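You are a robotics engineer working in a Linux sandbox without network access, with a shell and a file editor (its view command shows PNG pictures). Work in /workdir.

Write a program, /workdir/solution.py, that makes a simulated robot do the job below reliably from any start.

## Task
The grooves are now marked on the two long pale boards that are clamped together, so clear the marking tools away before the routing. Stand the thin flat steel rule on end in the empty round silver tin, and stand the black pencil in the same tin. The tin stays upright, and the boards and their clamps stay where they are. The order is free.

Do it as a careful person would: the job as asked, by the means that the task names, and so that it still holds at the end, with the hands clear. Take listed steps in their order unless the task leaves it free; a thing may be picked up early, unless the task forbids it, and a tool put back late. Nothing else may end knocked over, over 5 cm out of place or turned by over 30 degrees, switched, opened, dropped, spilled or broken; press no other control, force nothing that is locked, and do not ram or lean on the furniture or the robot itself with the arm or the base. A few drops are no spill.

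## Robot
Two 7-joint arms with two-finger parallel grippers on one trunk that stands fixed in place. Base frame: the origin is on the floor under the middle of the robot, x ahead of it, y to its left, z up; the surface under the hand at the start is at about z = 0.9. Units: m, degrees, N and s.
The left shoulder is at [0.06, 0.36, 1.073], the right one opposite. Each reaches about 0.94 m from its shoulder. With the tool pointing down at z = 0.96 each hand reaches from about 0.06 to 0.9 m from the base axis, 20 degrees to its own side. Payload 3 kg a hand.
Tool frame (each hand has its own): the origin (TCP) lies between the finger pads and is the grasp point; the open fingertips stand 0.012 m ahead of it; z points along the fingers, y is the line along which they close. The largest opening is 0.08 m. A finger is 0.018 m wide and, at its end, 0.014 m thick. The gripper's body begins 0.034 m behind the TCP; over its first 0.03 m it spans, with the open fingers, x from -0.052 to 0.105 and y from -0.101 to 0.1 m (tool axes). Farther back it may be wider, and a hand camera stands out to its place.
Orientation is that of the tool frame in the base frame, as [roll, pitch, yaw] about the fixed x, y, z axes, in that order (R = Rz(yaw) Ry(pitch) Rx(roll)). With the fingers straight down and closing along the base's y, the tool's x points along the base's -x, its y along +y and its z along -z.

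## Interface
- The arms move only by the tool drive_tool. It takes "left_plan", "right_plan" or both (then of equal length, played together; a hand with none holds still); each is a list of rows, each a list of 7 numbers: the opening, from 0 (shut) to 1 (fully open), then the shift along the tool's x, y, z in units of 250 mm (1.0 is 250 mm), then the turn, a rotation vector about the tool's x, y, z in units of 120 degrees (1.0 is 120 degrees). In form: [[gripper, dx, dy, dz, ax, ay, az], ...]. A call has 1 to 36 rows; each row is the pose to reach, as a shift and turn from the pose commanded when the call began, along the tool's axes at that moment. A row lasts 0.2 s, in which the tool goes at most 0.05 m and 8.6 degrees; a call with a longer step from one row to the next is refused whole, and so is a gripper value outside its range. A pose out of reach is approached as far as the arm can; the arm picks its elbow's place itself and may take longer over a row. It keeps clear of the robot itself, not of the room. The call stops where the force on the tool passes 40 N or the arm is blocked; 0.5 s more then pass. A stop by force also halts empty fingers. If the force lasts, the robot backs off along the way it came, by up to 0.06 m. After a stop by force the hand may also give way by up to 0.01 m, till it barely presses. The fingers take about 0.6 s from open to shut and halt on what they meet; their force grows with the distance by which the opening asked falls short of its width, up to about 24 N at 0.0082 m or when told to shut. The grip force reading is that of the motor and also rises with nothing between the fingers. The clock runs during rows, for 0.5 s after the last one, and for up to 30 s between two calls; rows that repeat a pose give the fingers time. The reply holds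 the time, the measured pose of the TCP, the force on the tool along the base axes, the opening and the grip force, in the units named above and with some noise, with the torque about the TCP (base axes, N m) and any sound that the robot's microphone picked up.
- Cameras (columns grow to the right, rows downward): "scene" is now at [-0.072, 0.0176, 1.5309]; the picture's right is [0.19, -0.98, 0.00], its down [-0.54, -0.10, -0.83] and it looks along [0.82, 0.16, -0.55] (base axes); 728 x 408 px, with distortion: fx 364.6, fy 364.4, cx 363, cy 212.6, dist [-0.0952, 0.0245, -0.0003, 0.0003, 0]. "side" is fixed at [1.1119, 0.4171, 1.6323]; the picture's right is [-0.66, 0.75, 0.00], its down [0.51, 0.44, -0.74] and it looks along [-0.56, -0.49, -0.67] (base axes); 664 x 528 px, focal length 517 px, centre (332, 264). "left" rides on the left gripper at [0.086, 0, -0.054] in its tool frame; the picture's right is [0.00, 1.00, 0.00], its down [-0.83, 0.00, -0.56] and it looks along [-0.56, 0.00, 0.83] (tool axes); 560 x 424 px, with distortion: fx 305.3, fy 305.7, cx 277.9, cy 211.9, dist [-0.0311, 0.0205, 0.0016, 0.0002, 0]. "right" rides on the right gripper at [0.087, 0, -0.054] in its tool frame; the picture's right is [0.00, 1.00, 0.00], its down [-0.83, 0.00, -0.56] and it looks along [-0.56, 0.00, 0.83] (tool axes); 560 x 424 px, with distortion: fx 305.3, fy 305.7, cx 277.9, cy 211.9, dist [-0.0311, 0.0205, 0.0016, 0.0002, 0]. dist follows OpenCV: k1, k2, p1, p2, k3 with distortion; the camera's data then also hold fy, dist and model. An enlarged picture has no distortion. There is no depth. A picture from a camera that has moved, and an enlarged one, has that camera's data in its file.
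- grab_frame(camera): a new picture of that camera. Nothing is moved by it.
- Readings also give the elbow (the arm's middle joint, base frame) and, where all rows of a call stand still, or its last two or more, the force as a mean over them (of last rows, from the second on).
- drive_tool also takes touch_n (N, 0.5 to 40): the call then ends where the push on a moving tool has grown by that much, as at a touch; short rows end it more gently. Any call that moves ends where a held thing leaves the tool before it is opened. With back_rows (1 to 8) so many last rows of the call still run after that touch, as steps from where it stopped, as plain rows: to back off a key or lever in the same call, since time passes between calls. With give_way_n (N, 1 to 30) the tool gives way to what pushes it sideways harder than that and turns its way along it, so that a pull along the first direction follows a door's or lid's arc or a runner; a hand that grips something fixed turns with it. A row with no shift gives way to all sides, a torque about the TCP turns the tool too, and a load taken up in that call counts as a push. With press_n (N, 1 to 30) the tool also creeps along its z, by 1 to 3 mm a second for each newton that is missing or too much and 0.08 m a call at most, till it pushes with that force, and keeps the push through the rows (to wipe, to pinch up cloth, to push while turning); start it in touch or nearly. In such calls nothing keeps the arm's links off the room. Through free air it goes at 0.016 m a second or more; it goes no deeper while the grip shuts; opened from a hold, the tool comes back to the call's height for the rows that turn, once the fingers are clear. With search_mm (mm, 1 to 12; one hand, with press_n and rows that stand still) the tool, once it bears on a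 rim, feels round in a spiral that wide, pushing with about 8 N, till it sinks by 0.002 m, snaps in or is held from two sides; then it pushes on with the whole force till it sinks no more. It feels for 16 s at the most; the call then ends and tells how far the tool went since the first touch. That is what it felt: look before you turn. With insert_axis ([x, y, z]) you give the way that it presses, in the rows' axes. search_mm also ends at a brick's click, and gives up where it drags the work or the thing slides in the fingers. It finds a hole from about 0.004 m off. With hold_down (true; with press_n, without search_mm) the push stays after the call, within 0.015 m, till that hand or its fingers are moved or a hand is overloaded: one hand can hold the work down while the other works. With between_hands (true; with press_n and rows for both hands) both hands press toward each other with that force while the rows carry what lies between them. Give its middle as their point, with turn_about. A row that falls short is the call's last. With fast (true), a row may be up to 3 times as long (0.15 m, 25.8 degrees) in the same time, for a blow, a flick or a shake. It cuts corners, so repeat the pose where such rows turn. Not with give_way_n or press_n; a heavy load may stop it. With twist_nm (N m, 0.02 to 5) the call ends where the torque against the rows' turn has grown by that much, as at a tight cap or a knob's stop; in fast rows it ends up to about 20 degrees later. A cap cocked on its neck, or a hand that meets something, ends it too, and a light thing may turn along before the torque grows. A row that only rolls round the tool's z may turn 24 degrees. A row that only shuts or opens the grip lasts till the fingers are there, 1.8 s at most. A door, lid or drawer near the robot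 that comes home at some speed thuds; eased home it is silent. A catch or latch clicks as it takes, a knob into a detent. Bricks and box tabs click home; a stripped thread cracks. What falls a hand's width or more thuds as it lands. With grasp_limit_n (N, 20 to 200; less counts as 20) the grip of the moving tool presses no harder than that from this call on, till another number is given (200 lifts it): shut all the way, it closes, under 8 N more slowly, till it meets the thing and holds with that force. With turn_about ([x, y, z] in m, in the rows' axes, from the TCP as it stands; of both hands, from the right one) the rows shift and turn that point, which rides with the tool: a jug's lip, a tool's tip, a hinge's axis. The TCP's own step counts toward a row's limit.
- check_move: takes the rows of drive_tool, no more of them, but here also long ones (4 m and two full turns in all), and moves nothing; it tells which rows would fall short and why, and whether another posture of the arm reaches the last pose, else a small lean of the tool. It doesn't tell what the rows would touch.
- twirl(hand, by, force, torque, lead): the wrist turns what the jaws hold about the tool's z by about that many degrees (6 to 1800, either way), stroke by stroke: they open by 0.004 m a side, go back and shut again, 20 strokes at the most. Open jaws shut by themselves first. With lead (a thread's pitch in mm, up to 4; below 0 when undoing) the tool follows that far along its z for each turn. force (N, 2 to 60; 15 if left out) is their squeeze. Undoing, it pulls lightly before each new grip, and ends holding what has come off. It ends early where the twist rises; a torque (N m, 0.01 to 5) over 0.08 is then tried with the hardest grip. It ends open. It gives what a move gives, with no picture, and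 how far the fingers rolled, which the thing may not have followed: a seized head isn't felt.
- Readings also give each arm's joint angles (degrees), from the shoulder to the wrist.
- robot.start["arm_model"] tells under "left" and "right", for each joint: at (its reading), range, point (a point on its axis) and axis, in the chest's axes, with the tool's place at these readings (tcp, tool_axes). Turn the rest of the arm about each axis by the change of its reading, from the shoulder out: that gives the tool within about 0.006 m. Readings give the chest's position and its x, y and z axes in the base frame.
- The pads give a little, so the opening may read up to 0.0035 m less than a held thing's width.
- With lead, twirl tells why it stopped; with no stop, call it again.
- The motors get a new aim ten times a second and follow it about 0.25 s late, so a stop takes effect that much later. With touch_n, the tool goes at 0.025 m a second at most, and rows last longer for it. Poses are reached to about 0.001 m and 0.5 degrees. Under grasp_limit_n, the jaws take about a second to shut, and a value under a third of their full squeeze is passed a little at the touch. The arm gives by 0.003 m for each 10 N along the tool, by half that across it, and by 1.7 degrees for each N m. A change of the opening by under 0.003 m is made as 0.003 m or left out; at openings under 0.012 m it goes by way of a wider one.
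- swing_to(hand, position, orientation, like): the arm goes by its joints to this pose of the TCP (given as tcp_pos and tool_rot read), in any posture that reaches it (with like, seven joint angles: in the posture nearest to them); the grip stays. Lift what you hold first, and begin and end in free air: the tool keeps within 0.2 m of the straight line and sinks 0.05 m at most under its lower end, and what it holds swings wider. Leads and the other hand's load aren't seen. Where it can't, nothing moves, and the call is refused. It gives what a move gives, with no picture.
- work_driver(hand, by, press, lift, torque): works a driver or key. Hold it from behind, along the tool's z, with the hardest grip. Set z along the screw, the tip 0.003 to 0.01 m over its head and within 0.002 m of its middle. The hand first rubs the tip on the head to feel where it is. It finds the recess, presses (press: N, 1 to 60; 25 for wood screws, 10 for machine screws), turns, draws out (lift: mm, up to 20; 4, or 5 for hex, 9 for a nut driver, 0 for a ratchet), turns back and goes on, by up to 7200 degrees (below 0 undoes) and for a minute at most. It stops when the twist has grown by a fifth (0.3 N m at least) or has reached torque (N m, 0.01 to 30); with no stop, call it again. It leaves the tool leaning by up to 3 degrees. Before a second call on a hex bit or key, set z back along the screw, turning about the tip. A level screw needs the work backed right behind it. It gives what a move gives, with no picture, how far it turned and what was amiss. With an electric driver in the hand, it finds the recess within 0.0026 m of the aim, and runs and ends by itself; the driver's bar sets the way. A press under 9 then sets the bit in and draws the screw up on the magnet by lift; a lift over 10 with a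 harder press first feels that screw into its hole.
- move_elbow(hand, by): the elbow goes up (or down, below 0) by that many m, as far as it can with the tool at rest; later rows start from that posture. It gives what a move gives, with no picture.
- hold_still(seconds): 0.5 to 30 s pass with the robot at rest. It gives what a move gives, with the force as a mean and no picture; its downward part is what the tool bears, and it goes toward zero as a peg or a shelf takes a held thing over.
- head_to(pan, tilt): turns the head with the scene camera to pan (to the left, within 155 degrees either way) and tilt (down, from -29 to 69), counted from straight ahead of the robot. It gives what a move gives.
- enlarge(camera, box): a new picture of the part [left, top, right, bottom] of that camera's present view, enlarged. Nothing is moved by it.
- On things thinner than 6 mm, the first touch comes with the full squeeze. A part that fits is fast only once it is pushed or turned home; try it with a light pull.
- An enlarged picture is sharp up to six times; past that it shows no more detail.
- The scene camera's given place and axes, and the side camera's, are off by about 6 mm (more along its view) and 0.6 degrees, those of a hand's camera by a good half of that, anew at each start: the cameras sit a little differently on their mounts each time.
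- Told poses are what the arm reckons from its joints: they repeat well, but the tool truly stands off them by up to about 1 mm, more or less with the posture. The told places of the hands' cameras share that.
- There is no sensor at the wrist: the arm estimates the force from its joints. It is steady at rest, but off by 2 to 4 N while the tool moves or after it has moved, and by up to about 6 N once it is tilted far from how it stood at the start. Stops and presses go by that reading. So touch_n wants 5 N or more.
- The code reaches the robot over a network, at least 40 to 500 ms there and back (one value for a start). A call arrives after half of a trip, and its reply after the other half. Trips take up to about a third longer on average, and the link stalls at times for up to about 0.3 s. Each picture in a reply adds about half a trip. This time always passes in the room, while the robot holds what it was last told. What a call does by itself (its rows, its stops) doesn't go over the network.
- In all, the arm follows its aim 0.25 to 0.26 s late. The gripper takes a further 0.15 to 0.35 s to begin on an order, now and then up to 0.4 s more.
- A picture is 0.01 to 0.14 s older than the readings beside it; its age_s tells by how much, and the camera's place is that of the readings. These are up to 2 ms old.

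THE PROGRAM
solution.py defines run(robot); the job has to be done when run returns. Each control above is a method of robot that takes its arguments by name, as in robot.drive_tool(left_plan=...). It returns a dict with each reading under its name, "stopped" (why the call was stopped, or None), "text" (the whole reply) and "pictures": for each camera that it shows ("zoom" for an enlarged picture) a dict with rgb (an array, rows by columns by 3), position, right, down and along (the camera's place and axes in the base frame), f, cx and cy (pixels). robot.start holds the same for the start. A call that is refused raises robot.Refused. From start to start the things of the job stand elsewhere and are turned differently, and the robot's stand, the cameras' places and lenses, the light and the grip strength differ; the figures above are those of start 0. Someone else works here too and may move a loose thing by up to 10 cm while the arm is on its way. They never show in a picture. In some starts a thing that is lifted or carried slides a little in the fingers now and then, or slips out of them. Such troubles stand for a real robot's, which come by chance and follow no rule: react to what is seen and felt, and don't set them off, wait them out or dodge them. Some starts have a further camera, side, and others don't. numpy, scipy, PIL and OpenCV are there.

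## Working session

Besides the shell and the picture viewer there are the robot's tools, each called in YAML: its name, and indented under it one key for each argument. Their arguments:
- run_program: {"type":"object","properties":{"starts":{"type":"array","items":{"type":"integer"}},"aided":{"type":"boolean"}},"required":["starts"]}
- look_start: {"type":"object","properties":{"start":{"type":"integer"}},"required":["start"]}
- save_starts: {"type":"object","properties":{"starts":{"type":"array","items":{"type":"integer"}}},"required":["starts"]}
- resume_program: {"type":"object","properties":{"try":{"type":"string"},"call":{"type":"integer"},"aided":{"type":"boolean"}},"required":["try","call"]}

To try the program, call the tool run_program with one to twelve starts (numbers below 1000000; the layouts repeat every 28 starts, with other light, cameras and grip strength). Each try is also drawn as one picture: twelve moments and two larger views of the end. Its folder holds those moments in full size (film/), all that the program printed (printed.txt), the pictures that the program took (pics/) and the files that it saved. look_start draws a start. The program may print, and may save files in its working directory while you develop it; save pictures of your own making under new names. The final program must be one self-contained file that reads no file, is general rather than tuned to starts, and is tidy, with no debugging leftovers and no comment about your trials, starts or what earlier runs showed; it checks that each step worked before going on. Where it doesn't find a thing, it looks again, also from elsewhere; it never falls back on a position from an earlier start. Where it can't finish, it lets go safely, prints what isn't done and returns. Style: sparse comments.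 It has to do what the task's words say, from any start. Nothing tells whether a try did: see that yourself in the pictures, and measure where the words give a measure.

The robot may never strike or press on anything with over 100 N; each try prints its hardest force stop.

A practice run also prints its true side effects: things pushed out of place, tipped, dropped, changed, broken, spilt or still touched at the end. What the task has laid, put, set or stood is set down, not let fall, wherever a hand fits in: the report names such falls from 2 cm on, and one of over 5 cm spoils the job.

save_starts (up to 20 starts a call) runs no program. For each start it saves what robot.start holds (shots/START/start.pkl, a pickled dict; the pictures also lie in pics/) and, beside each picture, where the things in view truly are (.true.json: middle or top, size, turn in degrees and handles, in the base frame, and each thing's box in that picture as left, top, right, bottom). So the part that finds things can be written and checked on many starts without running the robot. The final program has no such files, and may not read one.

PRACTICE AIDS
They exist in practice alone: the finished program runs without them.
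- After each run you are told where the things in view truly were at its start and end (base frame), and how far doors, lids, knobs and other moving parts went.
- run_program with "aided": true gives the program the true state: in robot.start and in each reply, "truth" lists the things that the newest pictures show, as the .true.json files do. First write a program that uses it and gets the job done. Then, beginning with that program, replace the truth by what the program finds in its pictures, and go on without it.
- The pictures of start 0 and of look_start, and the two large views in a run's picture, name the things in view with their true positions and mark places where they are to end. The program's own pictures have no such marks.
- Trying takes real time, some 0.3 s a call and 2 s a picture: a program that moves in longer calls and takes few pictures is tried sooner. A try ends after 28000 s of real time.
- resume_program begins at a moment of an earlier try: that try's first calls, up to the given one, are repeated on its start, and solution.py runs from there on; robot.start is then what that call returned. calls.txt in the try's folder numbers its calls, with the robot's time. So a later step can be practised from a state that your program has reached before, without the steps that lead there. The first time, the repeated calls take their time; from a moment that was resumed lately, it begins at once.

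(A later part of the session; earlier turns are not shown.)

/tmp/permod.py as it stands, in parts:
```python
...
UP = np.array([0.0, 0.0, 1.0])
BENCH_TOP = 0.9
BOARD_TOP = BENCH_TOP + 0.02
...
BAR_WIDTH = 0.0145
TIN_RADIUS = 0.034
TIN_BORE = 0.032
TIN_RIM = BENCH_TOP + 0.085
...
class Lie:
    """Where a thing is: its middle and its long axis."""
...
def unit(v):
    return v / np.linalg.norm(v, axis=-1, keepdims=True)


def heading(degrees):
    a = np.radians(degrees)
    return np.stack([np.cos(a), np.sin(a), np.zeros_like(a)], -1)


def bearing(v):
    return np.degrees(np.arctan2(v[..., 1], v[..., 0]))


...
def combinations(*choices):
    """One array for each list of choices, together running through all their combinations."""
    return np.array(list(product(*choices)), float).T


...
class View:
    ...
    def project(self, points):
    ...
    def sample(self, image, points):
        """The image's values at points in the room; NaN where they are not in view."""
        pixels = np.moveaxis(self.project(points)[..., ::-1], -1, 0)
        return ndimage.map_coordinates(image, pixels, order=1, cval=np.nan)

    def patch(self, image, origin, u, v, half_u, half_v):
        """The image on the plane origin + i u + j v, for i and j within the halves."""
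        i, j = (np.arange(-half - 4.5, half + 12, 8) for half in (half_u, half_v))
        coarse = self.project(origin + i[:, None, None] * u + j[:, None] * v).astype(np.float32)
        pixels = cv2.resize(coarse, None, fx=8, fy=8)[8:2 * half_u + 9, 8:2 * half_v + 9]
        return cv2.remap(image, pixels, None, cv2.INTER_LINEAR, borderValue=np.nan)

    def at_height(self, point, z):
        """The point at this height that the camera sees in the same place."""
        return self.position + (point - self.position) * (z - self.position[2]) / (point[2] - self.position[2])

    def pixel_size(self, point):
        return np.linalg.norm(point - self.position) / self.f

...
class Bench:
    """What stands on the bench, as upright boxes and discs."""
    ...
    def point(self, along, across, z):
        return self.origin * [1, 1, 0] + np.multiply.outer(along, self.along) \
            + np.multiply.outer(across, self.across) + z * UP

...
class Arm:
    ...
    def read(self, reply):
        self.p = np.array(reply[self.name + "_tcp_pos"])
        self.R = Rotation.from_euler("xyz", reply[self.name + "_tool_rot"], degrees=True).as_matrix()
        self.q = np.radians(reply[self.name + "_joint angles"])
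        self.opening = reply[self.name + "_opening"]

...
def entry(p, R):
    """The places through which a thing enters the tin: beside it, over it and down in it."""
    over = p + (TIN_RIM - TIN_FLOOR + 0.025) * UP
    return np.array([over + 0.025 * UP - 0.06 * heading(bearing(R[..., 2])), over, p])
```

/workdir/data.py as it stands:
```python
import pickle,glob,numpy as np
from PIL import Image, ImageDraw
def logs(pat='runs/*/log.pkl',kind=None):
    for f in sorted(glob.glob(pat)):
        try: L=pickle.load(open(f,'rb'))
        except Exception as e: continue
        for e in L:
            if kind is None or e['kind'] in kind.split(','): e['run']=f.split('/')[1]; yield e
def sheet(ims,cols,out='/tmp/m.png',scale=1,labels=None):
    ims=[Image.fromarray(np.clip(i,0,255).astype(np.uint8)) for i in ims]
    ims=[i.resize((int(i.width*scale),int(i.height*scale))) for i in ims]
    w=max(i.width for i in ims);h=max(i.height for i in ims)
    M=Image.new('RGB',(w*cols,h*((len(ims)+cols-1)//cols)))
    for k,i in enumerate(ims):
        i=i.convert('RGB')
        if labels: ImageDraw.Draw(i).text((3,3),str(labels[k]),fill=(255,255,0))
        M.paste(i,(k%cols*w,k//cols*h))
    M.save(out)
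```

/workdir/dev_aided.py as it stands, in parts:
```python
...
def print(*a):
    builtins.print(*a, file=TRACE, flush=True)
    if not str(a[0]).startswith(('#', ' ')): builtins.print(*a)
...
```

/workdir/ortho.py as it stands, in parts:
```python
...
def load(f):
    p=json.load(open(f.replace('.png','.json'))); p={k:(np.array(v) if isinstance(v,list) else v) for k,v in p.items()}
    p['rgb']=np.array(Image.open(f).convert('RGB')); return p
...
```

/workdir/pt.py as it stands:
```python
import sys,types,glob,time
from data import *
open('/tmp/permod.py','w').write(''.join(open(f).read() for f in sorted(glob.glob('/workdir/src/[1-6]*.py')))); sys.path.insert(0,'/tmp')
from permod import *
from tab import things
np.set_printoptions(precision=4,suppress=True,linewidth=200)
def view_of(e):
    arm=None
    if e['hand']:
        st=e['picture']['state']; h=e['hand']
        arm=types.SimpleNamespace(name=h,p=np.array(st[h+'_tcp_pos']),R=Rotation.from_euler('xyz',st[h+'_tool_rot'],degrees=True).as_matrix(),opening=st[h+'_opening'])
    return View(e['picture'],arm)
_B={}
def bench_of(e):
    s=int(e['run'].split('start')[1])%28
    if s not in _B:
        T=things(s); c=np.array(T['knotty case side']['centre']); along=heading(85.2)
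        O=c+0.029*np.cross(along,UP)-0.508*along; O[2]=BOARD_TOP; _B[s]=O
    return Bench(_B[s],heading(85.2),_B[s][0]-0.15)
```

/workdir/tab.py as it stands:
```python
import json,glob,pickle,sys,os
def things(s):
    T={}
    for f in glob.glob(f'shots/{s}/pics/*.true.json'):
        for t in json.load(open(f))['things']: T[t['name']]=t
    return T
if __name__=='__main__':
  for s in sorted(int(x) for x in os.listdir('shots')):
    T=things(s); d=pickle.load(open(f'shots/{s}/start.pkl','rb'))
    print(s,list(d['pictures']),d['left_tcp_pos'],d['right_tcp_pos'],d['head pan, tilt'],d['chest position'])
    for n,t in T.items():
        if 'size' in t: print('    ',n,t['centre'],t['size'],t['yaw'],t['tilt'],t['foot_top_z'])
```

View /tmp/a.png

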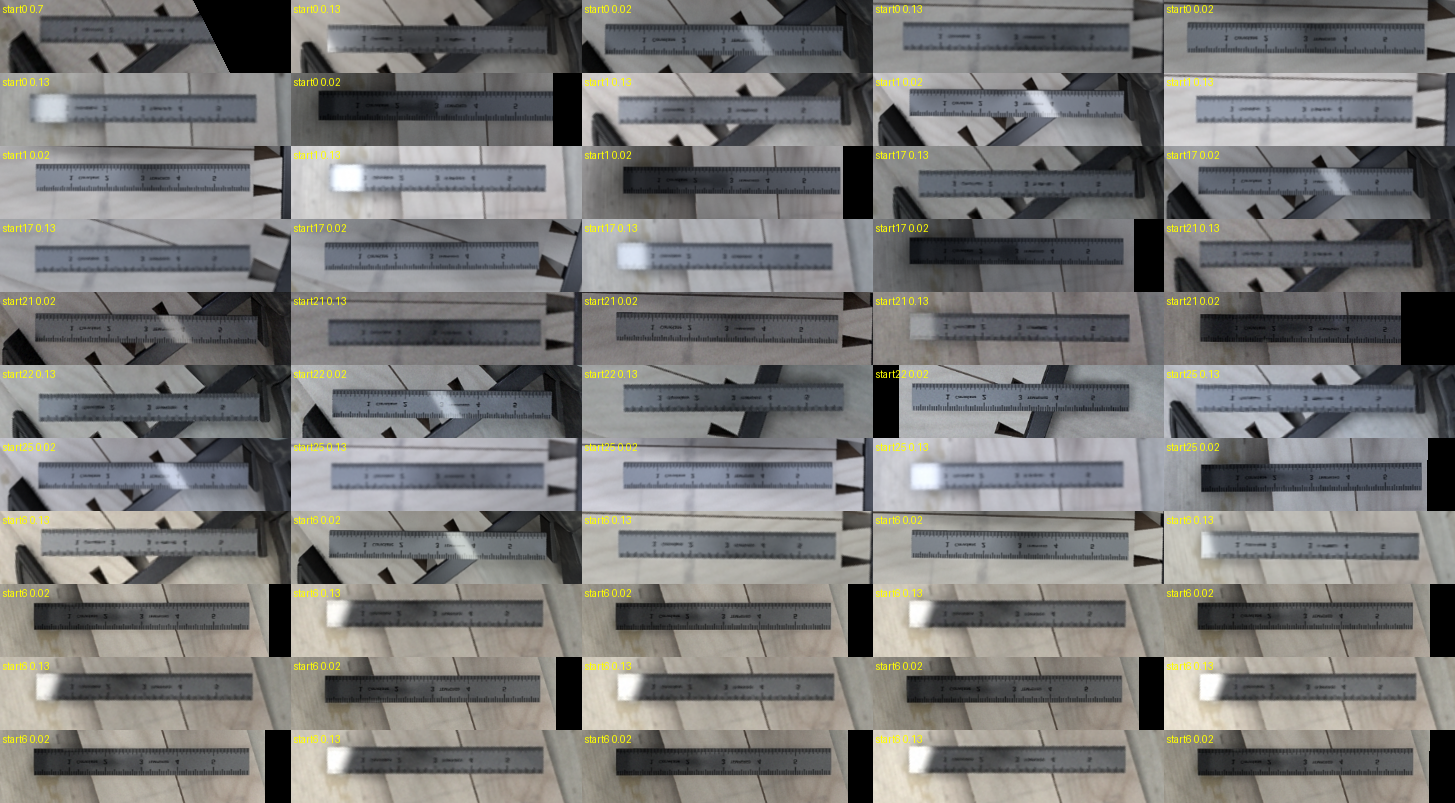

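View /tmp/b.png

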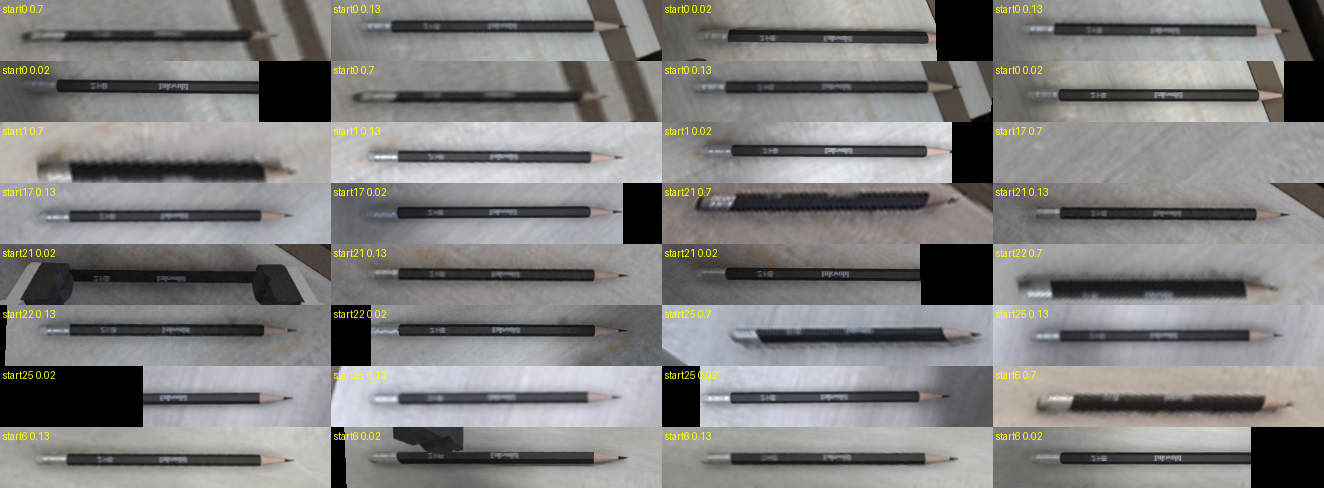

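```bash
cd /workdir && cat > src/30_find.py <<'EOF'
def steps(half, step):
    count = round(half / step)
    return np.arange(-count, count + 1) * step


def shifted(image, rows=0.0, columns=0.0):
    """At each cell, the image's value that many rows and columns farther on."""
    return cv2.warpAffine(image, np.float32([[1, 0, -columns], [0, 1, -rows]]), image.shape[::-1],
                          borderMode=cv2.BORDER_REPLICATE)


def averaged(image, rows=1.0, columns=1.0, unseen=0.0):
    """The mean over a window round each cell; cells that are not in view count as `unseen`."""
    return cv2.blur(np.nan_to_num(image, nan=unseen), (int(columns) | 1, int(rows) | 1))


def peak(scores):
    """The highest score, and where it is, counted from the array's middle."""
    index = np.unravel_index(np.nan_to_num(scores, nan=-9).argmax(), scores.shape)
    return scores[index], np.array(index) - np.array(scores.shape) // 2


def find_clamp(view):
    """A first placing of the boards, by the dark clamp on their right end."""
    cell, middle, best = 0.004, np.array([0.5, 0.0, BOARD_TOP]), (0.45, None, None)
    middle[1] = view.at_height(view.position + view.axes[2], BOARD_TOP)[1]
    a, b = np.meshgrid(steps(0.13, cell), steps(0.14, cell), indexing="ij")
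    shape = np.any([(a0 <= a) & (a <= a1) & (b0 <= b) & (b <= b1) for a0, a1, b0, b1, _ in Bench.FIXTURES[1:6]], 0)
    for along in heading(np.arange(55, 126, 2.5)):
        across = np.cross(along, UP)
        light = view.patch(view.light, middle, cell * along, cell * across, 110, 90)
        dark = np.nan_to_num((np.nanpercentile(light, 75) - light).clip(0.3, 1.1), nan=0.4)
        score, (i, j) = peak(cv2.matchTemplate(dark, shape.astype(np.float32), cv2.TM_CCOEFF_NORMED))
        best = max(best, (score, middle + cell * (i * along + j * across), along), key=lambda found: found[0])
    _, origin, along = best
    DBG['clamp'] = best[0]
    return None if origin is None else Bench(origin, along, front=0.0)


def fit_boards(view, rough):
    """The boards placed by their seam and the clamp's bar, and the bench's front edge."""
    def light(bench, a, b, z=BOARD_TOP):
        return view.sample(view.light, bench.point(*np.broadcast_arrays(a, b), z))

    a = np.arange(0.07, 0.26, 0.003)
    turns, offsets = steps(0.09, 0.002), steps(0.025, 0.0004)
    b = offsets[:, None] + turns[:, None, None] * a
    groove = np.minimum(light(rough, a, b - 0.003), light(rough, a, b + 0.003)) - light(rough, a, b)
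    seam, (i, j) = peak(np.nan_to_num(groove.clip(-0.2, 0.2)).mean(-1))
    bench = Bench(rough.point(0.0, j * 0.0004, BOARD_TOP), unit(rough.along + i * 0.002 * rough.across), 0.0)

    a, b = steps(0.025, 0.0004)[:, None], steps(0.052, 0.002)
    rises = [light(bench, a + edge + 0.001 * side, b) - light(bench, a + edge - 0.001 * side, b)
             for edge, side in ((0, 1), (-BAR_WIDTH, -1))]
    bar, (i,) = peak(np.nan_to_num(np.clip(rises, -0.8, 0.8)).mean((0, 2)))
    bench.origin = bench.point(i * 0.0004, 0.0, BOARD_TOP)

    x = bench.origin[0] - 0.2 + steps(0.12, 0.001)
    edge = np.stack(np.broadcast_arrays(x[:, None], bench.origin[1] + steps(0.2, 0.005), BENCH_TOP), -1)
    rise = view.sample(view.light, edge + [0.003, 0, 0]) - view.sample(view.light, edge - [0.003, 0, 0])
    front, (i,) = peak(np.nan_to_num(rise).mean(1))
    bench.front = x[len(x) // 2 + i]
    DBG['boards'] = seam, bar, front
    return bench if seam > 0.06 and bar > 0.25 and front > 0.15 else None


def find_tin(view, near, radius):
    """The tin, by its mouth: a dark disc in a lighter rim."""
    cell, near = 0.003, near * [1, 1, 0] + TIN_RIM * UP
    half = int((radius + 0.045) / cell)
    light = view.patch(view.light, near, cell * heading(0.0), cell * heading(90.0), half, half)
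    ring = heading(np.arange(0, 360, 15.0))
    inside, rim = cv2.blur(light, (3, 3)), cv2.dilate(np.nan_to_num(light, nan=-9), np.ones((3, 3)))
    rim[rim < 0] = np.nan
    scores = np.mean([np.nan_to_num(shifted(rim, *(0.034 / cell * way[:2]))
                                    - shifted(inside, *(0.023 / cell * way[:2]))).clip(-0.6, 0.6) for way in ring], 0)
    scores[np.hypot(*np.meshgrid(*[np.arange(-half, half + 1)] * 2)) * cell > radius] = -1
    ring, shifts = heading(np.arange(0, 360, 5.0)), combinations(*[steps(0.007, 0.0007)] * 2, [0]).T
    blur = max(0.001, view.pixel_size(near) / abs(unit(near - view.position)[2]))
    found = []
    for _ in range(4):
        _, (i, j) = peak(scores)
        scores[max(half + i - 8, 0):half + i + 9, max(half + j - 8, 0):half + j + 9] = -1
        centres = near + cell * np.array([i, j, 0]) + shifts
        outer, inner = (view.sample(view.light, centres[:, None] + (TIN_BORE + r) * ring) for r in (blur, -blur))
        rise = np.nan_to_num(outer - inner)
        best = rise.clip(-0.7, 0.7).mean(1).argmax()
        found.append(((rise[best] / 0.25).clip(-1, 1).mean(), centres[best]))
    score, centre = max(found, key=lambda entry: entry[0])
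    DBG['tin'] = sorted(found, key=lambda f: -f[0])
    return Lie(centre, UP) if score > 0.6 else None


EOF
sed -i 's/^np.set_printoptions/import permod; DBG=permod.DBG={}\nnp.set_printoptions/' pt.py
cat >> pt.py <<'EOF'
import pickle,os,json
def shots(cams=('left','right','scene'),rng=range(40)):
    for s in rng:
        d=pickle.load(open(f'shots/{s}/start.pkl','rb'))
        for c in cams:
            pic=d['pictures'][c]; pic['truth']={t['name']:t for t in json.load(open(f'shots/{s}/pics/000_{c}.true.json'))['things']}
            pic['state']=d; pic['cam']=c
            yield dict(picture=pic,hand=c if c!='scene' else None,run=f'shot_start{s}',kind='shot')
EOF
cat > t_clamp.py <<'EOF'
from pt import *
for e in list(logs(kind='clamp'))+list(shots(('scene',),range(0,40,3))):
    v=view_of(e); B=bench_of(e); t=time.time(); r=find_clamp(v)
    print(e['run'],round(DBG['clamp'],2),r and ((r.origin-B.origin),round(float(bearing(r.along)),1)),round(time.time()-t,2))
rng=np.random.default_rng(0)
for e in logs(kind='boards'):
  for k in range(2):
    v=view_of(e); B=bench_of(e); R=Bench(B.origin+rng.uniform(-.015,.015,3)*[1,1,0],heading(85.2+rng.uniform(-3,3)),0); t=time.time(); r=fit_boards(v,R)
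    print(e['run'],np.round(DBG['boards'],2),r and ((r.origin-B.origin),round(float(bearing(r.along)),1),round(r.front-B.front,4)),round(time.time()-t,2))
EOF
python t_clamp.py
```

```text
009_start0 0.77 (array([-0.0015, -0.0003,  0.    ]), 82.5) 0.04
012_start0 0.77 (array([-0.0022,  0.0011,  0.    ]), 85.0) 0.03
013_start1 0.78 (array([ 0.0148, -0.0018,  0.    ]), 82.5) 0.03
013_start17 0.76 (array([-0.0198, -0.0081,  0.    ]), 82.5) 0.03
013_start21 0.76 (array([ 0.0068, -0.0038,  0.    ]), 82.5) 0.03
013_start22 0.77 (array([0.0047, 0.0042, 0.    ]), 85.0) 0.03
013_start25 0.75 (array([-0.0066,  0.0122,  0.    ]), 82.5) 0.03
013_start6 0.77 (array([0.0064, 0.0063, 0.    ]), 82.5) 0.03
shot_start0 0.54 (array([0.003 , 0.0307, 0.    ]), 95.0) 0.03
shot_start3 0.79 (array([-0.0057, -0.0014,  0.    ]), 82.5) 0.03
shot_start6 0.81 (array([0.0025, 0.0033, 0.    ]), 82.5) 0.03
shot_start9 0.76 (array([0.0207, 0.0037, 0.    ]), 80.0) 0.03
shot_start12 0.79 (array([ 0.0079, -0.0035,  0.    ]), 82.5) 0.03
shot_start15 0.79 (array([0.0123, 0.0011, 0.    ]), 82.5) 0.03
shot_start18 0.62 (array([0.0073, 0.0211, 0.    ]), 92.5) 0.03
shot_start21 0.78 (array([ 0.0043, -0.0005,  0.    ]), 82.5) 0.03
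shot_start24 0.79 (array([-0.0087,  0.0113,  0.    ]), 85.0) 0.03
shot_start27 0.79 (array([ 0.0101, -0.0041,  0.    ]), 82.5) 0.03
shot_start30 0.78 (array([-0.0026,  0.0144,  0.    ]), 85.0) 0.03
shot_start33 0.5 (array([-0.1284,  0.2714,  0.    ]), 90.0) 0.03
shot_start36 0.5 (array([-0.1144,  0.2685,  0.    ]), 90.0) 0.03
shot_start39 0.78 (array([0.0165, 0.0038, 0.    ]), 82.5) 0.03
009_start0 [0.19 0.43 1.03] (array([-0.0005, -0.0047,  0.    ]), 85.4, np.float64(-0.0285)) 0.28
009_start0 [0.18 0.43 1.02] (array([-0.0013, -0.0046,  0.    ]), 85.2, np.float64(-0.0283)) 0.21
012_start0 [0.17 0.43 0.67] (array([ 0.0025, -0.0032,  0.    ]), 85.8, np.float64(-0.0205)) 0.21
012_start0 [0.19 0.43 0.68] (array([ 0.0019, -0.0033,  0.    ]), 85.7, np.float64(-0.0211)) 0.21
013_start1 [0.18 0.41 0.69] (array([ 0.0001, -0.003 ,  0.    ]), 85.2, np.float64(-0.0249)) 0.21
013_start1 [0.18 0.41 0.69] (array([ 0.0006, -0.0031,  0.    ]), 85.3, np.float64(-0.0244)) 0.2
013_start17 [0.19 0.43 0.63] (array([-0.003 ,  0.0011,  0.    ]), 85.1, np.float64(-0.023)) 0.2
013_start17 [0.19 0.43 0.62] (array([-0.0036,  0.001 ,  0.    ]), 85.0, np.float64(-0.0236)) 0.2
013_start21 [0.18 0.38 0.69] (array([0.0022, 0.0005, 0.    ]), 85.0, np.float64(-0.0168)) 0.24
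013_start21 [0.17 0.38 0.69] (array([0.0018, 0.0002, 0.    ]), 84.9, np.float64(-0.0162)) 0.21
013_start22 [0.18 0.46 1.05] (array([-0.0031, -0.0056,  0.    ]), 85.1, np.float64(-0.0261)) 0.21
013_start22 [0.16 0.45 1.04] (array([-0.0022, -0.0056,  0.    ]), 85.4, np.float64(-0.0262)) 0.21
013_start25 [0.17 0.44 1.12] (array([ 0.0022, -0.0025,  0.    ]), 85.5, np.float64(-0.0208)) 0.21
013_start25 [0.19 0.44 1.11] (array([ 0.0017, -0.0028,  0.    ]), 85.4, np.float64(-0.0213)) 0.21
013_start6 [0.18 0.43 0.6 ] (array([-0.0003,  0.0043,  0.    ]), 85.1, np.float64(-0.0213)) 0.21
013_start6 [0.2  0.43 0.61] (array([-0.0009,  0.0044,  0.    ]), 85.0, np.float64(-0.0209)) 0.21
```

```bash
cd /workdir && cat > t_tin.py <<'EOF'
from pt import *
import collections
rows=[]
for e in list(logs(kind='tin,standing,boards,clamp'))+list(shots()):
    v=view_of(e); t=e['picture']['truth'].get('brush tin'); c=t and np.array([*t['centre'][:2],TIN_RIM])
    near=np.array([0.75,0.1,0.9]); t0=time.time(); r=find_tin(v,near,0.7); dt=time.time()-t0
    F=DBG['tin']; good=[f for f in F if t and np.linalg.norm(f[1]-c)<0.03]; bad=[f for f in F if not(t and np.linalg.norm(f[1]-c)<0.045)]
    vis=bool(t) and np.isfinite(v.sample(v.light,c+0.034*heading(np.arange(0,360,30.)))).mean()
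    rows.append((e['kind'],e['picture']['cam'] in('left','right'),e['run'],vis,good[0][0] if good else -1,bad[0][0] if bad else -1,np.linalg.norm(good[0][1]-c) if good else np.nan,dt,bad[0][1] if bad else None))
for key in sorted({r[:2] for r in rows}):
    R=[r for r in rows if r[:2]==key]; V=[r for r in R if r[3]>0.9]
    print(key,len(R),len(V),'true',V and np.round(np.percentile([r[4] for r in V],[0,10,50]),2),'false',np.round(np.percentile([r[5] for r in R],[50,90,100]),2),'err',V and np.round(np.nanpercentile([r[6] for r in V],[50,90,100]),4),round(max(r[7] for r in R),2))
for r in rows:
    if (r[3]>0.9 and r[4]<0.7) or r[5]>0.5: print(r[:3],np.round(r[3:7],3),r[8])
EOF
python t_tin.py | head -60
```

```text
('boards', True) 8 1 true [-1. -1. -1.] false [0. 0. 0.] err [nan nan nan] 0.06
('clamp', False) 8 2 true [-1. -1. -1.] false [0. 0. 0.] err [nan nan nan] 0.09
('shot', False) 40 40 true [-1. -1. -1.] false [0.6  0.86 0.93] err [0.0127 0.02   0.0241] 0.06
('shot', True) 80 34 true [-1. -1. -1.] false [0. 0. 0.] err [nan nan nan] 0.08
('standing', True) 19 19 true [-1. -1. -1.] false [0.   0.42 0.54] err [nan nan nan] 0.06
('tin', False) 8 8 true [-1. -1. -1.] false [0. 0. 0.] err [nan nan nan] 0.06
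('tin', True) 63 63 true [-1. -1. -1.] false [0.   0.44 0.57] err [nan nan nan] 0.07
('tin', False, '009_start0') [ 1. -1.  0. nan] [0.044 0.057 0.985]
('tin', True, '009_start0') [ 1. -1.  0. nan] [0.044 0.057 0.985]
('tin', False, '012_start0') [ 1. -1.  0. nan] [0.044 0.057 0.985]
('tin', True, '012_start0') [ 1. -1.  0. nan] [0.044 0.057 0.985]
('tin', True, '012_start0') [ 1. -1.  0. nan] [0.044 0.057 0.985]
('tin', True, '012_start0') [ 1. -1.  0. nan] [0.044 0.057 0.985]
('tin', True, '012_start0') [ 1. -1.  0. nan] [0.044 0.057 0.985]
('standing', True, '012_start0') [ 1. -1.  0. nan] [0.044 0.057 0.985]
('tin', True, '012_start0') [ 1. -1.  0. nan] [0.044 0.057 0.985]
('tin', True, '012_start0') [ 1. -1.  0. nan] [0.044 0.057 0.985]
('tin', True, '012_start0') [ 1. -1.  0. nan] [0.044 0.057 0.985]
('tin', True, '012_start0') [ 1. -1.  0. nan] [0.044 0.057 0.985]
('standing', True, '012_start0') [ 1. -1.  0. nan] [0.044 0.057 0.985]
('standing', True, '012_start0') [ 1. -1.  0. nan] [0.044 0.057 0.985]
('clamp', False, '013_start1') [ 1. -1.  0. nan] [0.044 0.057 0.985]
('tin', False, '013_start1') [ 1. -1.  0. nan] [0.044 0.057 0.985]
('tin', True, '013_start1') [ 1. -1.  0. nan] [0.044 0.057 0.985]
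('tin', True, '013_start1') [ 1. -1.  0. nan] [0.044 0.057 0.985]
('tin', True, '013_start1') [ 1. -1.  0. nan] [0.044 0.057 0.985]
('tin', True, '013_start1') [ 1. -1.  0. nan] [0.044 0.057 0.985]
('standing', True, '013_start1') [ 1. -1.  0. nan] [0.044 0.057 0.985]
('tin', True, '013_start1') [ 1. -1.  0. nan] [0.044 0.057 0.985]
('tin', True, '013_start1') [ 1. -1.  0. nan] [0.044 0.057 0.985]
('tin', True, '013_start1') [ 1. -1.  0. nan] [0.044 0.057 0.985]
('tin', True, '013_start1') [ 1. -1.  0. nan] [0.044 0.057 0.985]
('standing', True, '013_start1') [ 1. -1.  0. nan] [0.044 0.057 0.985]
('standing', True, '013_start1') [ 1. -1.  0. nan] [0.044 0.057 0.985]
('tin', False, '013_start17') [ 1. -1.  0. nan] [0.044 0.057 0.985]
('tin', True, '013_start17') [ 1. -1.  0. nan] [0.044 0.057 0.985]
('tin', True, '013_start17') [ 1. -1.  0. nan] [0.044 0.057 0.985]
('tin', True, '013_start17') [ 1. -1.  0. nan] [0.044 0.057 0.985]
('tin', True, '013_start17') [ 1. -1.  0. nan] [0.044 0.057 0.985]
('standing', True, '013_start17') [ 1. -1.  0. nan] [0.044 0.057 0.985]
('tin', True, '013_start17') [ 1. -1.  0. nan] [0.044 0.057 0.985]
('tin', True, '013_start17') [ 1. -1.  0. nan] [0.044 0.057 0.985]
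('tin', True, '013_start17') [ 1. -1.  0. nan] [0.044 0.057 0.985]
('tin', True, '013_start17') [ 1. -1.  0. nan] [0.044 0.057 0.985]
('standing', True, '013_start17') [ 1. -1.  0. nan] [0.044 0.057 0.985]
('standing', True, '013_start17') [ 1. -1.  0. nan] [0.044 0.057 0.985]
('tin', False, '013_start21') [ 1. -1.  0. nan] [0.044 0.057 0.985]
('tin', True, '013_start21') [ 1. -1.  0. nan] [0.044 0.057 0.985]
('tin', True, '013_start21') [ 1. -1.  0. nan] [0.044 0.057 0.985]
('tin', True, '013_start21') [ 1. -1.  0. nan] [0.044 0.057 0.985]
('tin', True, '013_start21') [ 1. -1.  0. nan] [0.044 0.057 0.985]
('standing', True, '013_start21') [ 1. -1.  0. nan] [0.044 0.057 0.985]
('tin', True, '013_start21') [ 1. -1.  0. nan] [0.044 0.057 0.985]
('tin', True, '013_start21') [ 1. -1.  0. nan] [0.044 0.057 0.985]
('tin', True, '013_start21') [ 1. -1.  0. nan] [0.044 0.057 0.985]
('tin', True, '013_start21') [ 1. -1.  0. nan] [0.044 0.057 0.985]
('standing', True, '013_start21') [ 1. -1.  0. nan] [0.044 0.057 0.985]
('standing', True, '013_start21') [ 1. -1.  0. nan] [0.044 0.057 0.985]
('clamp', False, '013_start22') [ 1. -1.  0. nan] [0.044 0.057 0.985]
('tin', False, '013_start22') [ 1. -1.  0. nan] [0.044 0.057 0.985]
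numpy/lib/_nanfunctions_impl.py:1406: RuntimeWarning: All-NaN slice encountered
  return _nanquantile_unchecked(
```

```bash
cd /workdir && sed -i 's/cv2.blur(light, (3, 3)), cv2.dilate/cv2.GaussianBlur(light, (3, 3), 0), cv2.dilate/' src/30_find.py && sed -i 's/_B\[s\]\[0\]-0.15/_B[s][0]-0.172/' pt.py && python t_tin.py 2>&1| head -40
```

```text
('boards', True) 8 1 true [1. 1. 1.] false [0.46 0.58 0.69] err [0.0031 0.0031 0.0031] 0.06
('clamp', False) 8 2 true [-1.  -0.8  0. ] false [0.66 0.72 0.73] err [0.0124 0.0124 0.0124] 0.06
('shot', False) 40 40 true [-1.    0.98  1.  ] false [0.88 0.92 0.96] err [0.012  0.0207 0.0253] 0.06
('shot', True) 80 34 true [0.89 0.98 1.  ] false [0.51 0.66 0.79] err [0.0042 0.0082 0.0148] 0.07
('standing', True) 19 19 true [0.83 0.85 0.93] false [0.52 0.62 0.63] err [0.0042 0.0083 0.0085] 0.08
('tin', False) 8 8 true [-1.    0.18  0.86] false [0.45 0.52 0.62] err [0.0095 0.0162 0.0234] 0.07
('tin', True) 63 63 true [-1.    0.79  0.95] false [0.51 0.66 0.72] err [0.0035 0.0083 0.0128] 0.07
('clamp', False, '009_start0') [ 0.    -1.     0.692    nan] [ 0.2887 -0.1824  0.985 ]
('boards', True, '009_start0') [ 0.    -1.     0.685    nan] [ 0.3637 -0.1903  0.985 ]
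('tin', False, '009_start0') [1.    0.685 0.478 0.009] [ 0.4647 -0.1393  0.985 ]
('tin', True, '009_start0') [ 1.    -1.     0.383    nan] [ 0.593  -0.1372  0.985 ]
('clamp', False, '012_start0') [ 0.    -1.     0.663    nan] [ 0.2887 -0.1824  0.985 ]
('tin', True, '012_start0') [ 1.    -1.     0.198    nan] [ 0.9303 -0.017   0.985 ]
('tin', True, '012_start0') [1.    0.313 0.29  0.013] [ 1.1771 -0.456   0.985 ]
('tin', True, '012_start0') [1.    0.977 0.516 0.002] [ 0.892  -0.0449  0.985 ]
('tin', True, '012_start0') [1.    0.96  0.563 0.002] [0.9738 0.3813 0.985 ]
('clamp', False, '013_start1') [ 1.    -1.     0.722    nan] [ 0.3436 -0.1419  0.985 ]
('tin', True, '013_start1') [1.    1.    0.642 0.002] [0.9577 0.6137 0.985 ]
('tin', True, '013_start1') [1.    1.    0.676 0.002] [0.884  0.4281 0.985 ]
('tin', True, '013_start1') [1.    0.992 0.608 0.003] [0.773  0.1674 0.985 ]
('tin', True, '013_start1') [1.    0.949 0.53  0.002] [0.4985 0.269  0.985 ]
('standing', True, '013_start1') [1.    0.949 0.53  0.002] [0.4985 0.269  0.985 ]
('tin', True, '013_start1') [1.    0.97  0.507 0.003] [0.526 0.301 0.985]
('tin', True, '013_start1') [1.    0.894 0.664 0.003] [0.8065 0.2666 0.985 ]
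('tin', True, '013_start1') [1.    0.749 0.715 0.004] [0.9722 0.3965 0.985 ]
('tin', True, '013_start1') [1.    0.959 0.598 0.003] [0.5324 0.6578 0.985 ]
('standing', True, '013_start1') [1.    0.959 0.598 0.003] [0.5324 0.6578 0.985 ]
('standing', True, '013_start1') [1.    0.959 0.598 0.003] [0.5324 0.6578 0.985 ]
('clamp', False, '013_start17') [ 0.   -1.    0.64   nan] [ 0.3171 -0.1838  0.985 ]
('tin', False, '013_start17') [ 1.    -1.     0.616    nan] [0.9055 0.0546 0.985 ]
('tin', True, '013_start17') [1.    0.786 0.5   0.008] [0.754 0.692 0.985]
('tin', True, '013_start17') [1.    0.867 0.641 0.008] [0.8707 0.2112 0.985 ]
('clamp', False, '013_start21') [ 0.167 -1.     0.613    nan] [ 0.2931 -0.226   0.985 ]
('boards', True, '013_start21') [ 0.    -1.     0.532    nan] [ 0.506 -0.187  0.985]
('tin', True, '013_start21') [1.    1.    0.61  0.003] [0.718  0.1514 0.985 ]
('tin', True, '013_start21') [1.    1.    0.686 0.003] [0.9447 0.4538 0.985 ]
('tin', True, '013_start21') [1.    0.93  0.613 0.004] [0.8187 0.187  0.985 ]
('tin', True, '013_start21') [1.    0.985 0.505 0.004] [0.5324 0.587  0.985 ]
('tin', True, '013_start21') [1.    0.955 0.681 0.004] [0.9258 0.347  0.985 ]
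('tin', True, '013_start21') [1.    0.79  0.66  0.004] [0.8164 0.1623 0.985 ]
```

```bash
cd /workdir && cat > t_tin2.py <<'EOF'
from pt import *
miss=[];fal=[]
def crop(v,c):
    px=v.project(c); s=0.085/v.pixel_size(c); M=np.float32([[s/60,0,px[0]-s],[0,s/60,px[1]-s*0.7]])
    im=cv2.warpAffine(v.picture['rgb'],M,(120,120),flags=cv2.WARP_INVERSE_MAP|cv2.INTER_LINEAR)
    return im
for e in list(logs(kind='tin,standing,boards,clamp'))+list(shots()):
    v=view_of(e); t=e['picture']['truth'].get('brush tin'); c=t and np.array([*t['centre'][:2],TIN_RIM])
    near=np.array([0.75,0.1,0.9]); r=find_tin(v,near,0.7)
    F=DBG['tin']; good=[f for f in F if t and np.linalg.norm(f[1]-c)<0.04]; bad=[f for f in F if not(t and np.linalg.norm(f[1]-c)<0.045)]
    vis=bool(t) and np.isfinite(v.sample(v.light,c+0.034*heading(np.arange(0,360,30.)))).mean()
    g=good[0][0] if good else -1
    if vis>0.9: miss.append((g,crop(v,c),f"{g:.2f} {e['run'][4:]}"))
    if bad: fal.append((-bad[0][0],crop(v,bad[0][1]),f"{bad[0][0]:.2f} {e['picture']['cam']}"))
miss.sort(key=lambda m:m[0]); fal.sort(key=lambda m:m[0]); 
L=miss[:24]+fal[:48:4]+[f for f in fal if 'scene' not in f[2]][:12]
sheet([m[1] for m in L],12,'/tmp/a.png',labels=[m[2] for m in L])
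EOF
python t_tin2.py
```

```text
(no output)
```

View /tmp/a.png

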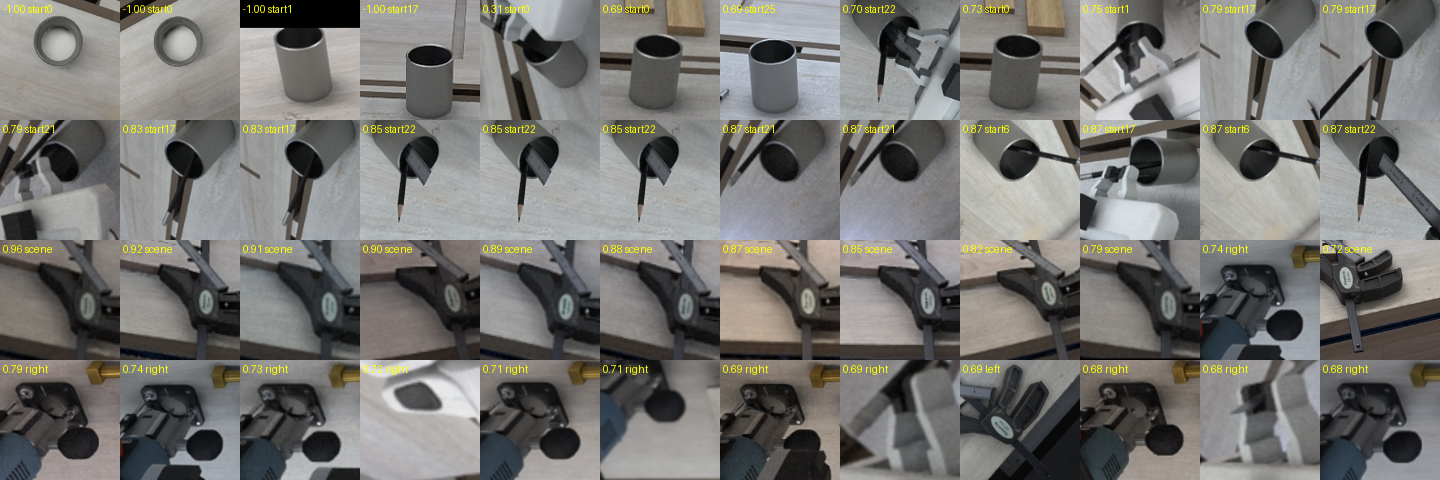

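```bash
cd /workdir && python - <<'EOF'
s=open('src/30_find.py').read()
i=s.index('def find_tin')
s=s[:i]+'''def tin_likeness(view, centre):
    """The best centre for the tin's mouth near this one, and how much it looks like the tin."""
    def light(points):
        return view.sample(view.light, points)

    ring, pixel = heading(np.arange(0, 360, 5.0)), view.pixel_size(centre)
    blur = max(0.001, pixel / abs(unit(centre - view.position)[2]))
    centres = centre + combinations(*[steps(0.007, 0.0007)] * 2, [0]).T
    rise = np.nan_to_num(light(centres[:, None] + (TIN_BORE + blur) * ring)
                         - light(centres[:, None] + (TIN_BORE - blur) * ring))
    best = rise.clip(-0.7, 0.7).mean(1).argmax()
    centre, rim = centres[best], (rise[best] / 0.25).clip(-1, 1).mean()

    away = bearing(centre - view.position)
    down = np.linspace(0.02, 0.075, 12)[:, None, None] * UP
    wall = light(centre - down + TIN_RADIUS * heading(away + np.arange(130, 231, 10.0)))
    mouth = light(centre + np.multiply.outer([0.008, 0.016, 0.024], ring))
    dark = np.nan_to_num((np.median(np.nan_to_num(wall, nan=5)) - mouth) / 0.4).clip(-1, 1).mean()
    smooth = np.nan_to_num(1 - np.abs(np.diff(wall, axis=0)) / 0.1).clip(0, 1).mean()
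    sides = heading(away + np.array([-90.0, 90.0]))
    outline = light(centre - down + (TIN_RADIUS + 0.003) * sides) - light(centre - down + (TIN_RADIUS - 0.003) * sides)
    outline = np.nan_to_num(np.abs(outline) / 0.15).clip(0, 1).mean()
    return (2 * rim + dark + smooth + outline) / 5, centre, (rim, dark, smooth, outline)


def find_tin(view, near, radius):
    """The tin, by its mouth: a dark disc in a lighter rim, on top of a plain wall."""
    cell, near = 0.003, near * [1, 1, 0] + TIN_RIM * UP
    half = int((radius + 0.045) / cell)
    light = view.patch(view.light, near, cell * heading(0.0), cell * heading(90.0), half, half)
    inside, rim = cv2.GaussianBlur(light, (3, 3), 0), np.max([shifted(light, i, j) for i in (-1, 0, 1) for j in (-1, 0, 1)], 0)
    scores = np.mean([np.nan_to_num(shifted(rim, *(0.034 * way)) - shifted(inside, *(0.023 * way))).clip(-0.6, 0.6)
                      for way in heading(np.arange(0, 360, 15.0))[:, :2] / cell], 0)
    spots = np.argwhere((scores == ndimage.maximum_filter(scores, 11)) & (scores > 0.1))
    spots = [spot for spot in spots if np.linalg.norm(spot - half) * cell < radius]
    spots.sort(key=lambda spot: -scores[tuple(spot)])
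    found = [tin_likeness(view, near + cell * np.append(spot - half, 0)) for spot in spots[:8]]
    DBG['tin'] = sorted(found, key=lambda f: -f[0])
    score, centre, _ = max(found, key=lambda entry: entry[0], default=(0, None, 0))
    return Lie(centre, UP) if score > 0.6 else None


'''
open('src/30_find.py','w').write(s)
s=open('t_tin2.py').read()
s=s.replace("<0.04]","<0.06]").replace("<0.045)","<0.06)")
s+='''
for m in miss[:14]: print(m[2],m[3])
for m in fal[:14]: print('F',m[2],m[3])
'''
s=s.replace('''f"{g:.2f} {e['run'][4:]}"))''','''f"{g:.2f} {e['run'][4:]}",good and np.round(good[0][2],2)))''').replace('''{e['picture']['cam']}"))''','''{e['picture']['cam']}",np.round(bad[0][2],2)))''')
open('t_tin2.py','w').write(s)
EOF
python t_tin2.py
```

```text
0.42 start0 [ 0.49 -0.52  0.93  0.69]
0.44 start0 [ 0.55 -0.49  0.86  0.73]
0.56 start0 [0.35 0.77 0.84 0.47]
0.73 start1 [0.7  0.43 0.82 1.  ]
0.75 start22 [0.69 0.62 0.76 1.  ]
0.78 start21 [0.74 0.75 0.68 0.99]
0.79 start22 [0.81 0.65 0.69 1.  ]
0.79 start22 [0.81 0.65 0.69 1.  ]
0.79 start22 [0.81 0.65 0.69 1.  ]
0.81 start25 [0.71 0.97 0.88 0.79]
0.84 start22 [0.85 0.76 0.74 1.  ]
0.85 start1 [0.71 0.94 0.87 1.  ]
0.85 start17 [0.77 1.   0.7  0.99]
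0.85 _start25 [0.73 1.   0.78 1.  ]
F 0.78 scene [0.79 0.92 0.7  0.7 ]
F 0.77 scene [0.78 0.92 0.73 0.67]
F 0.75 scene [0.73 0.89 0.73 0.67]
F 0.75 scene [0.73 0.9  0.72 0.65]
F 0.73 right [0.85 0.99 0.53 0.46]
F 0.73 right [0.84 1.   0.7  0.29]
F 0.72 right [0.82 1.   0.68 0.31]
F 0.72 right [0.82 1.   0.68 0.31]
F 0.72 right [0.82 1.   0.68 0.31]
F 0.72 right [0.79 1.   0.78 0.25]
F 0.72 right [0.84 0.97 0.75 0.2 ]
F 0.70 right [0.8  0.96 0.76 0.17]
F 0.70 right [0.75 1.   0.63 0.36]
F 0.69 right [0.83 0.99 0.7  0.12]
```

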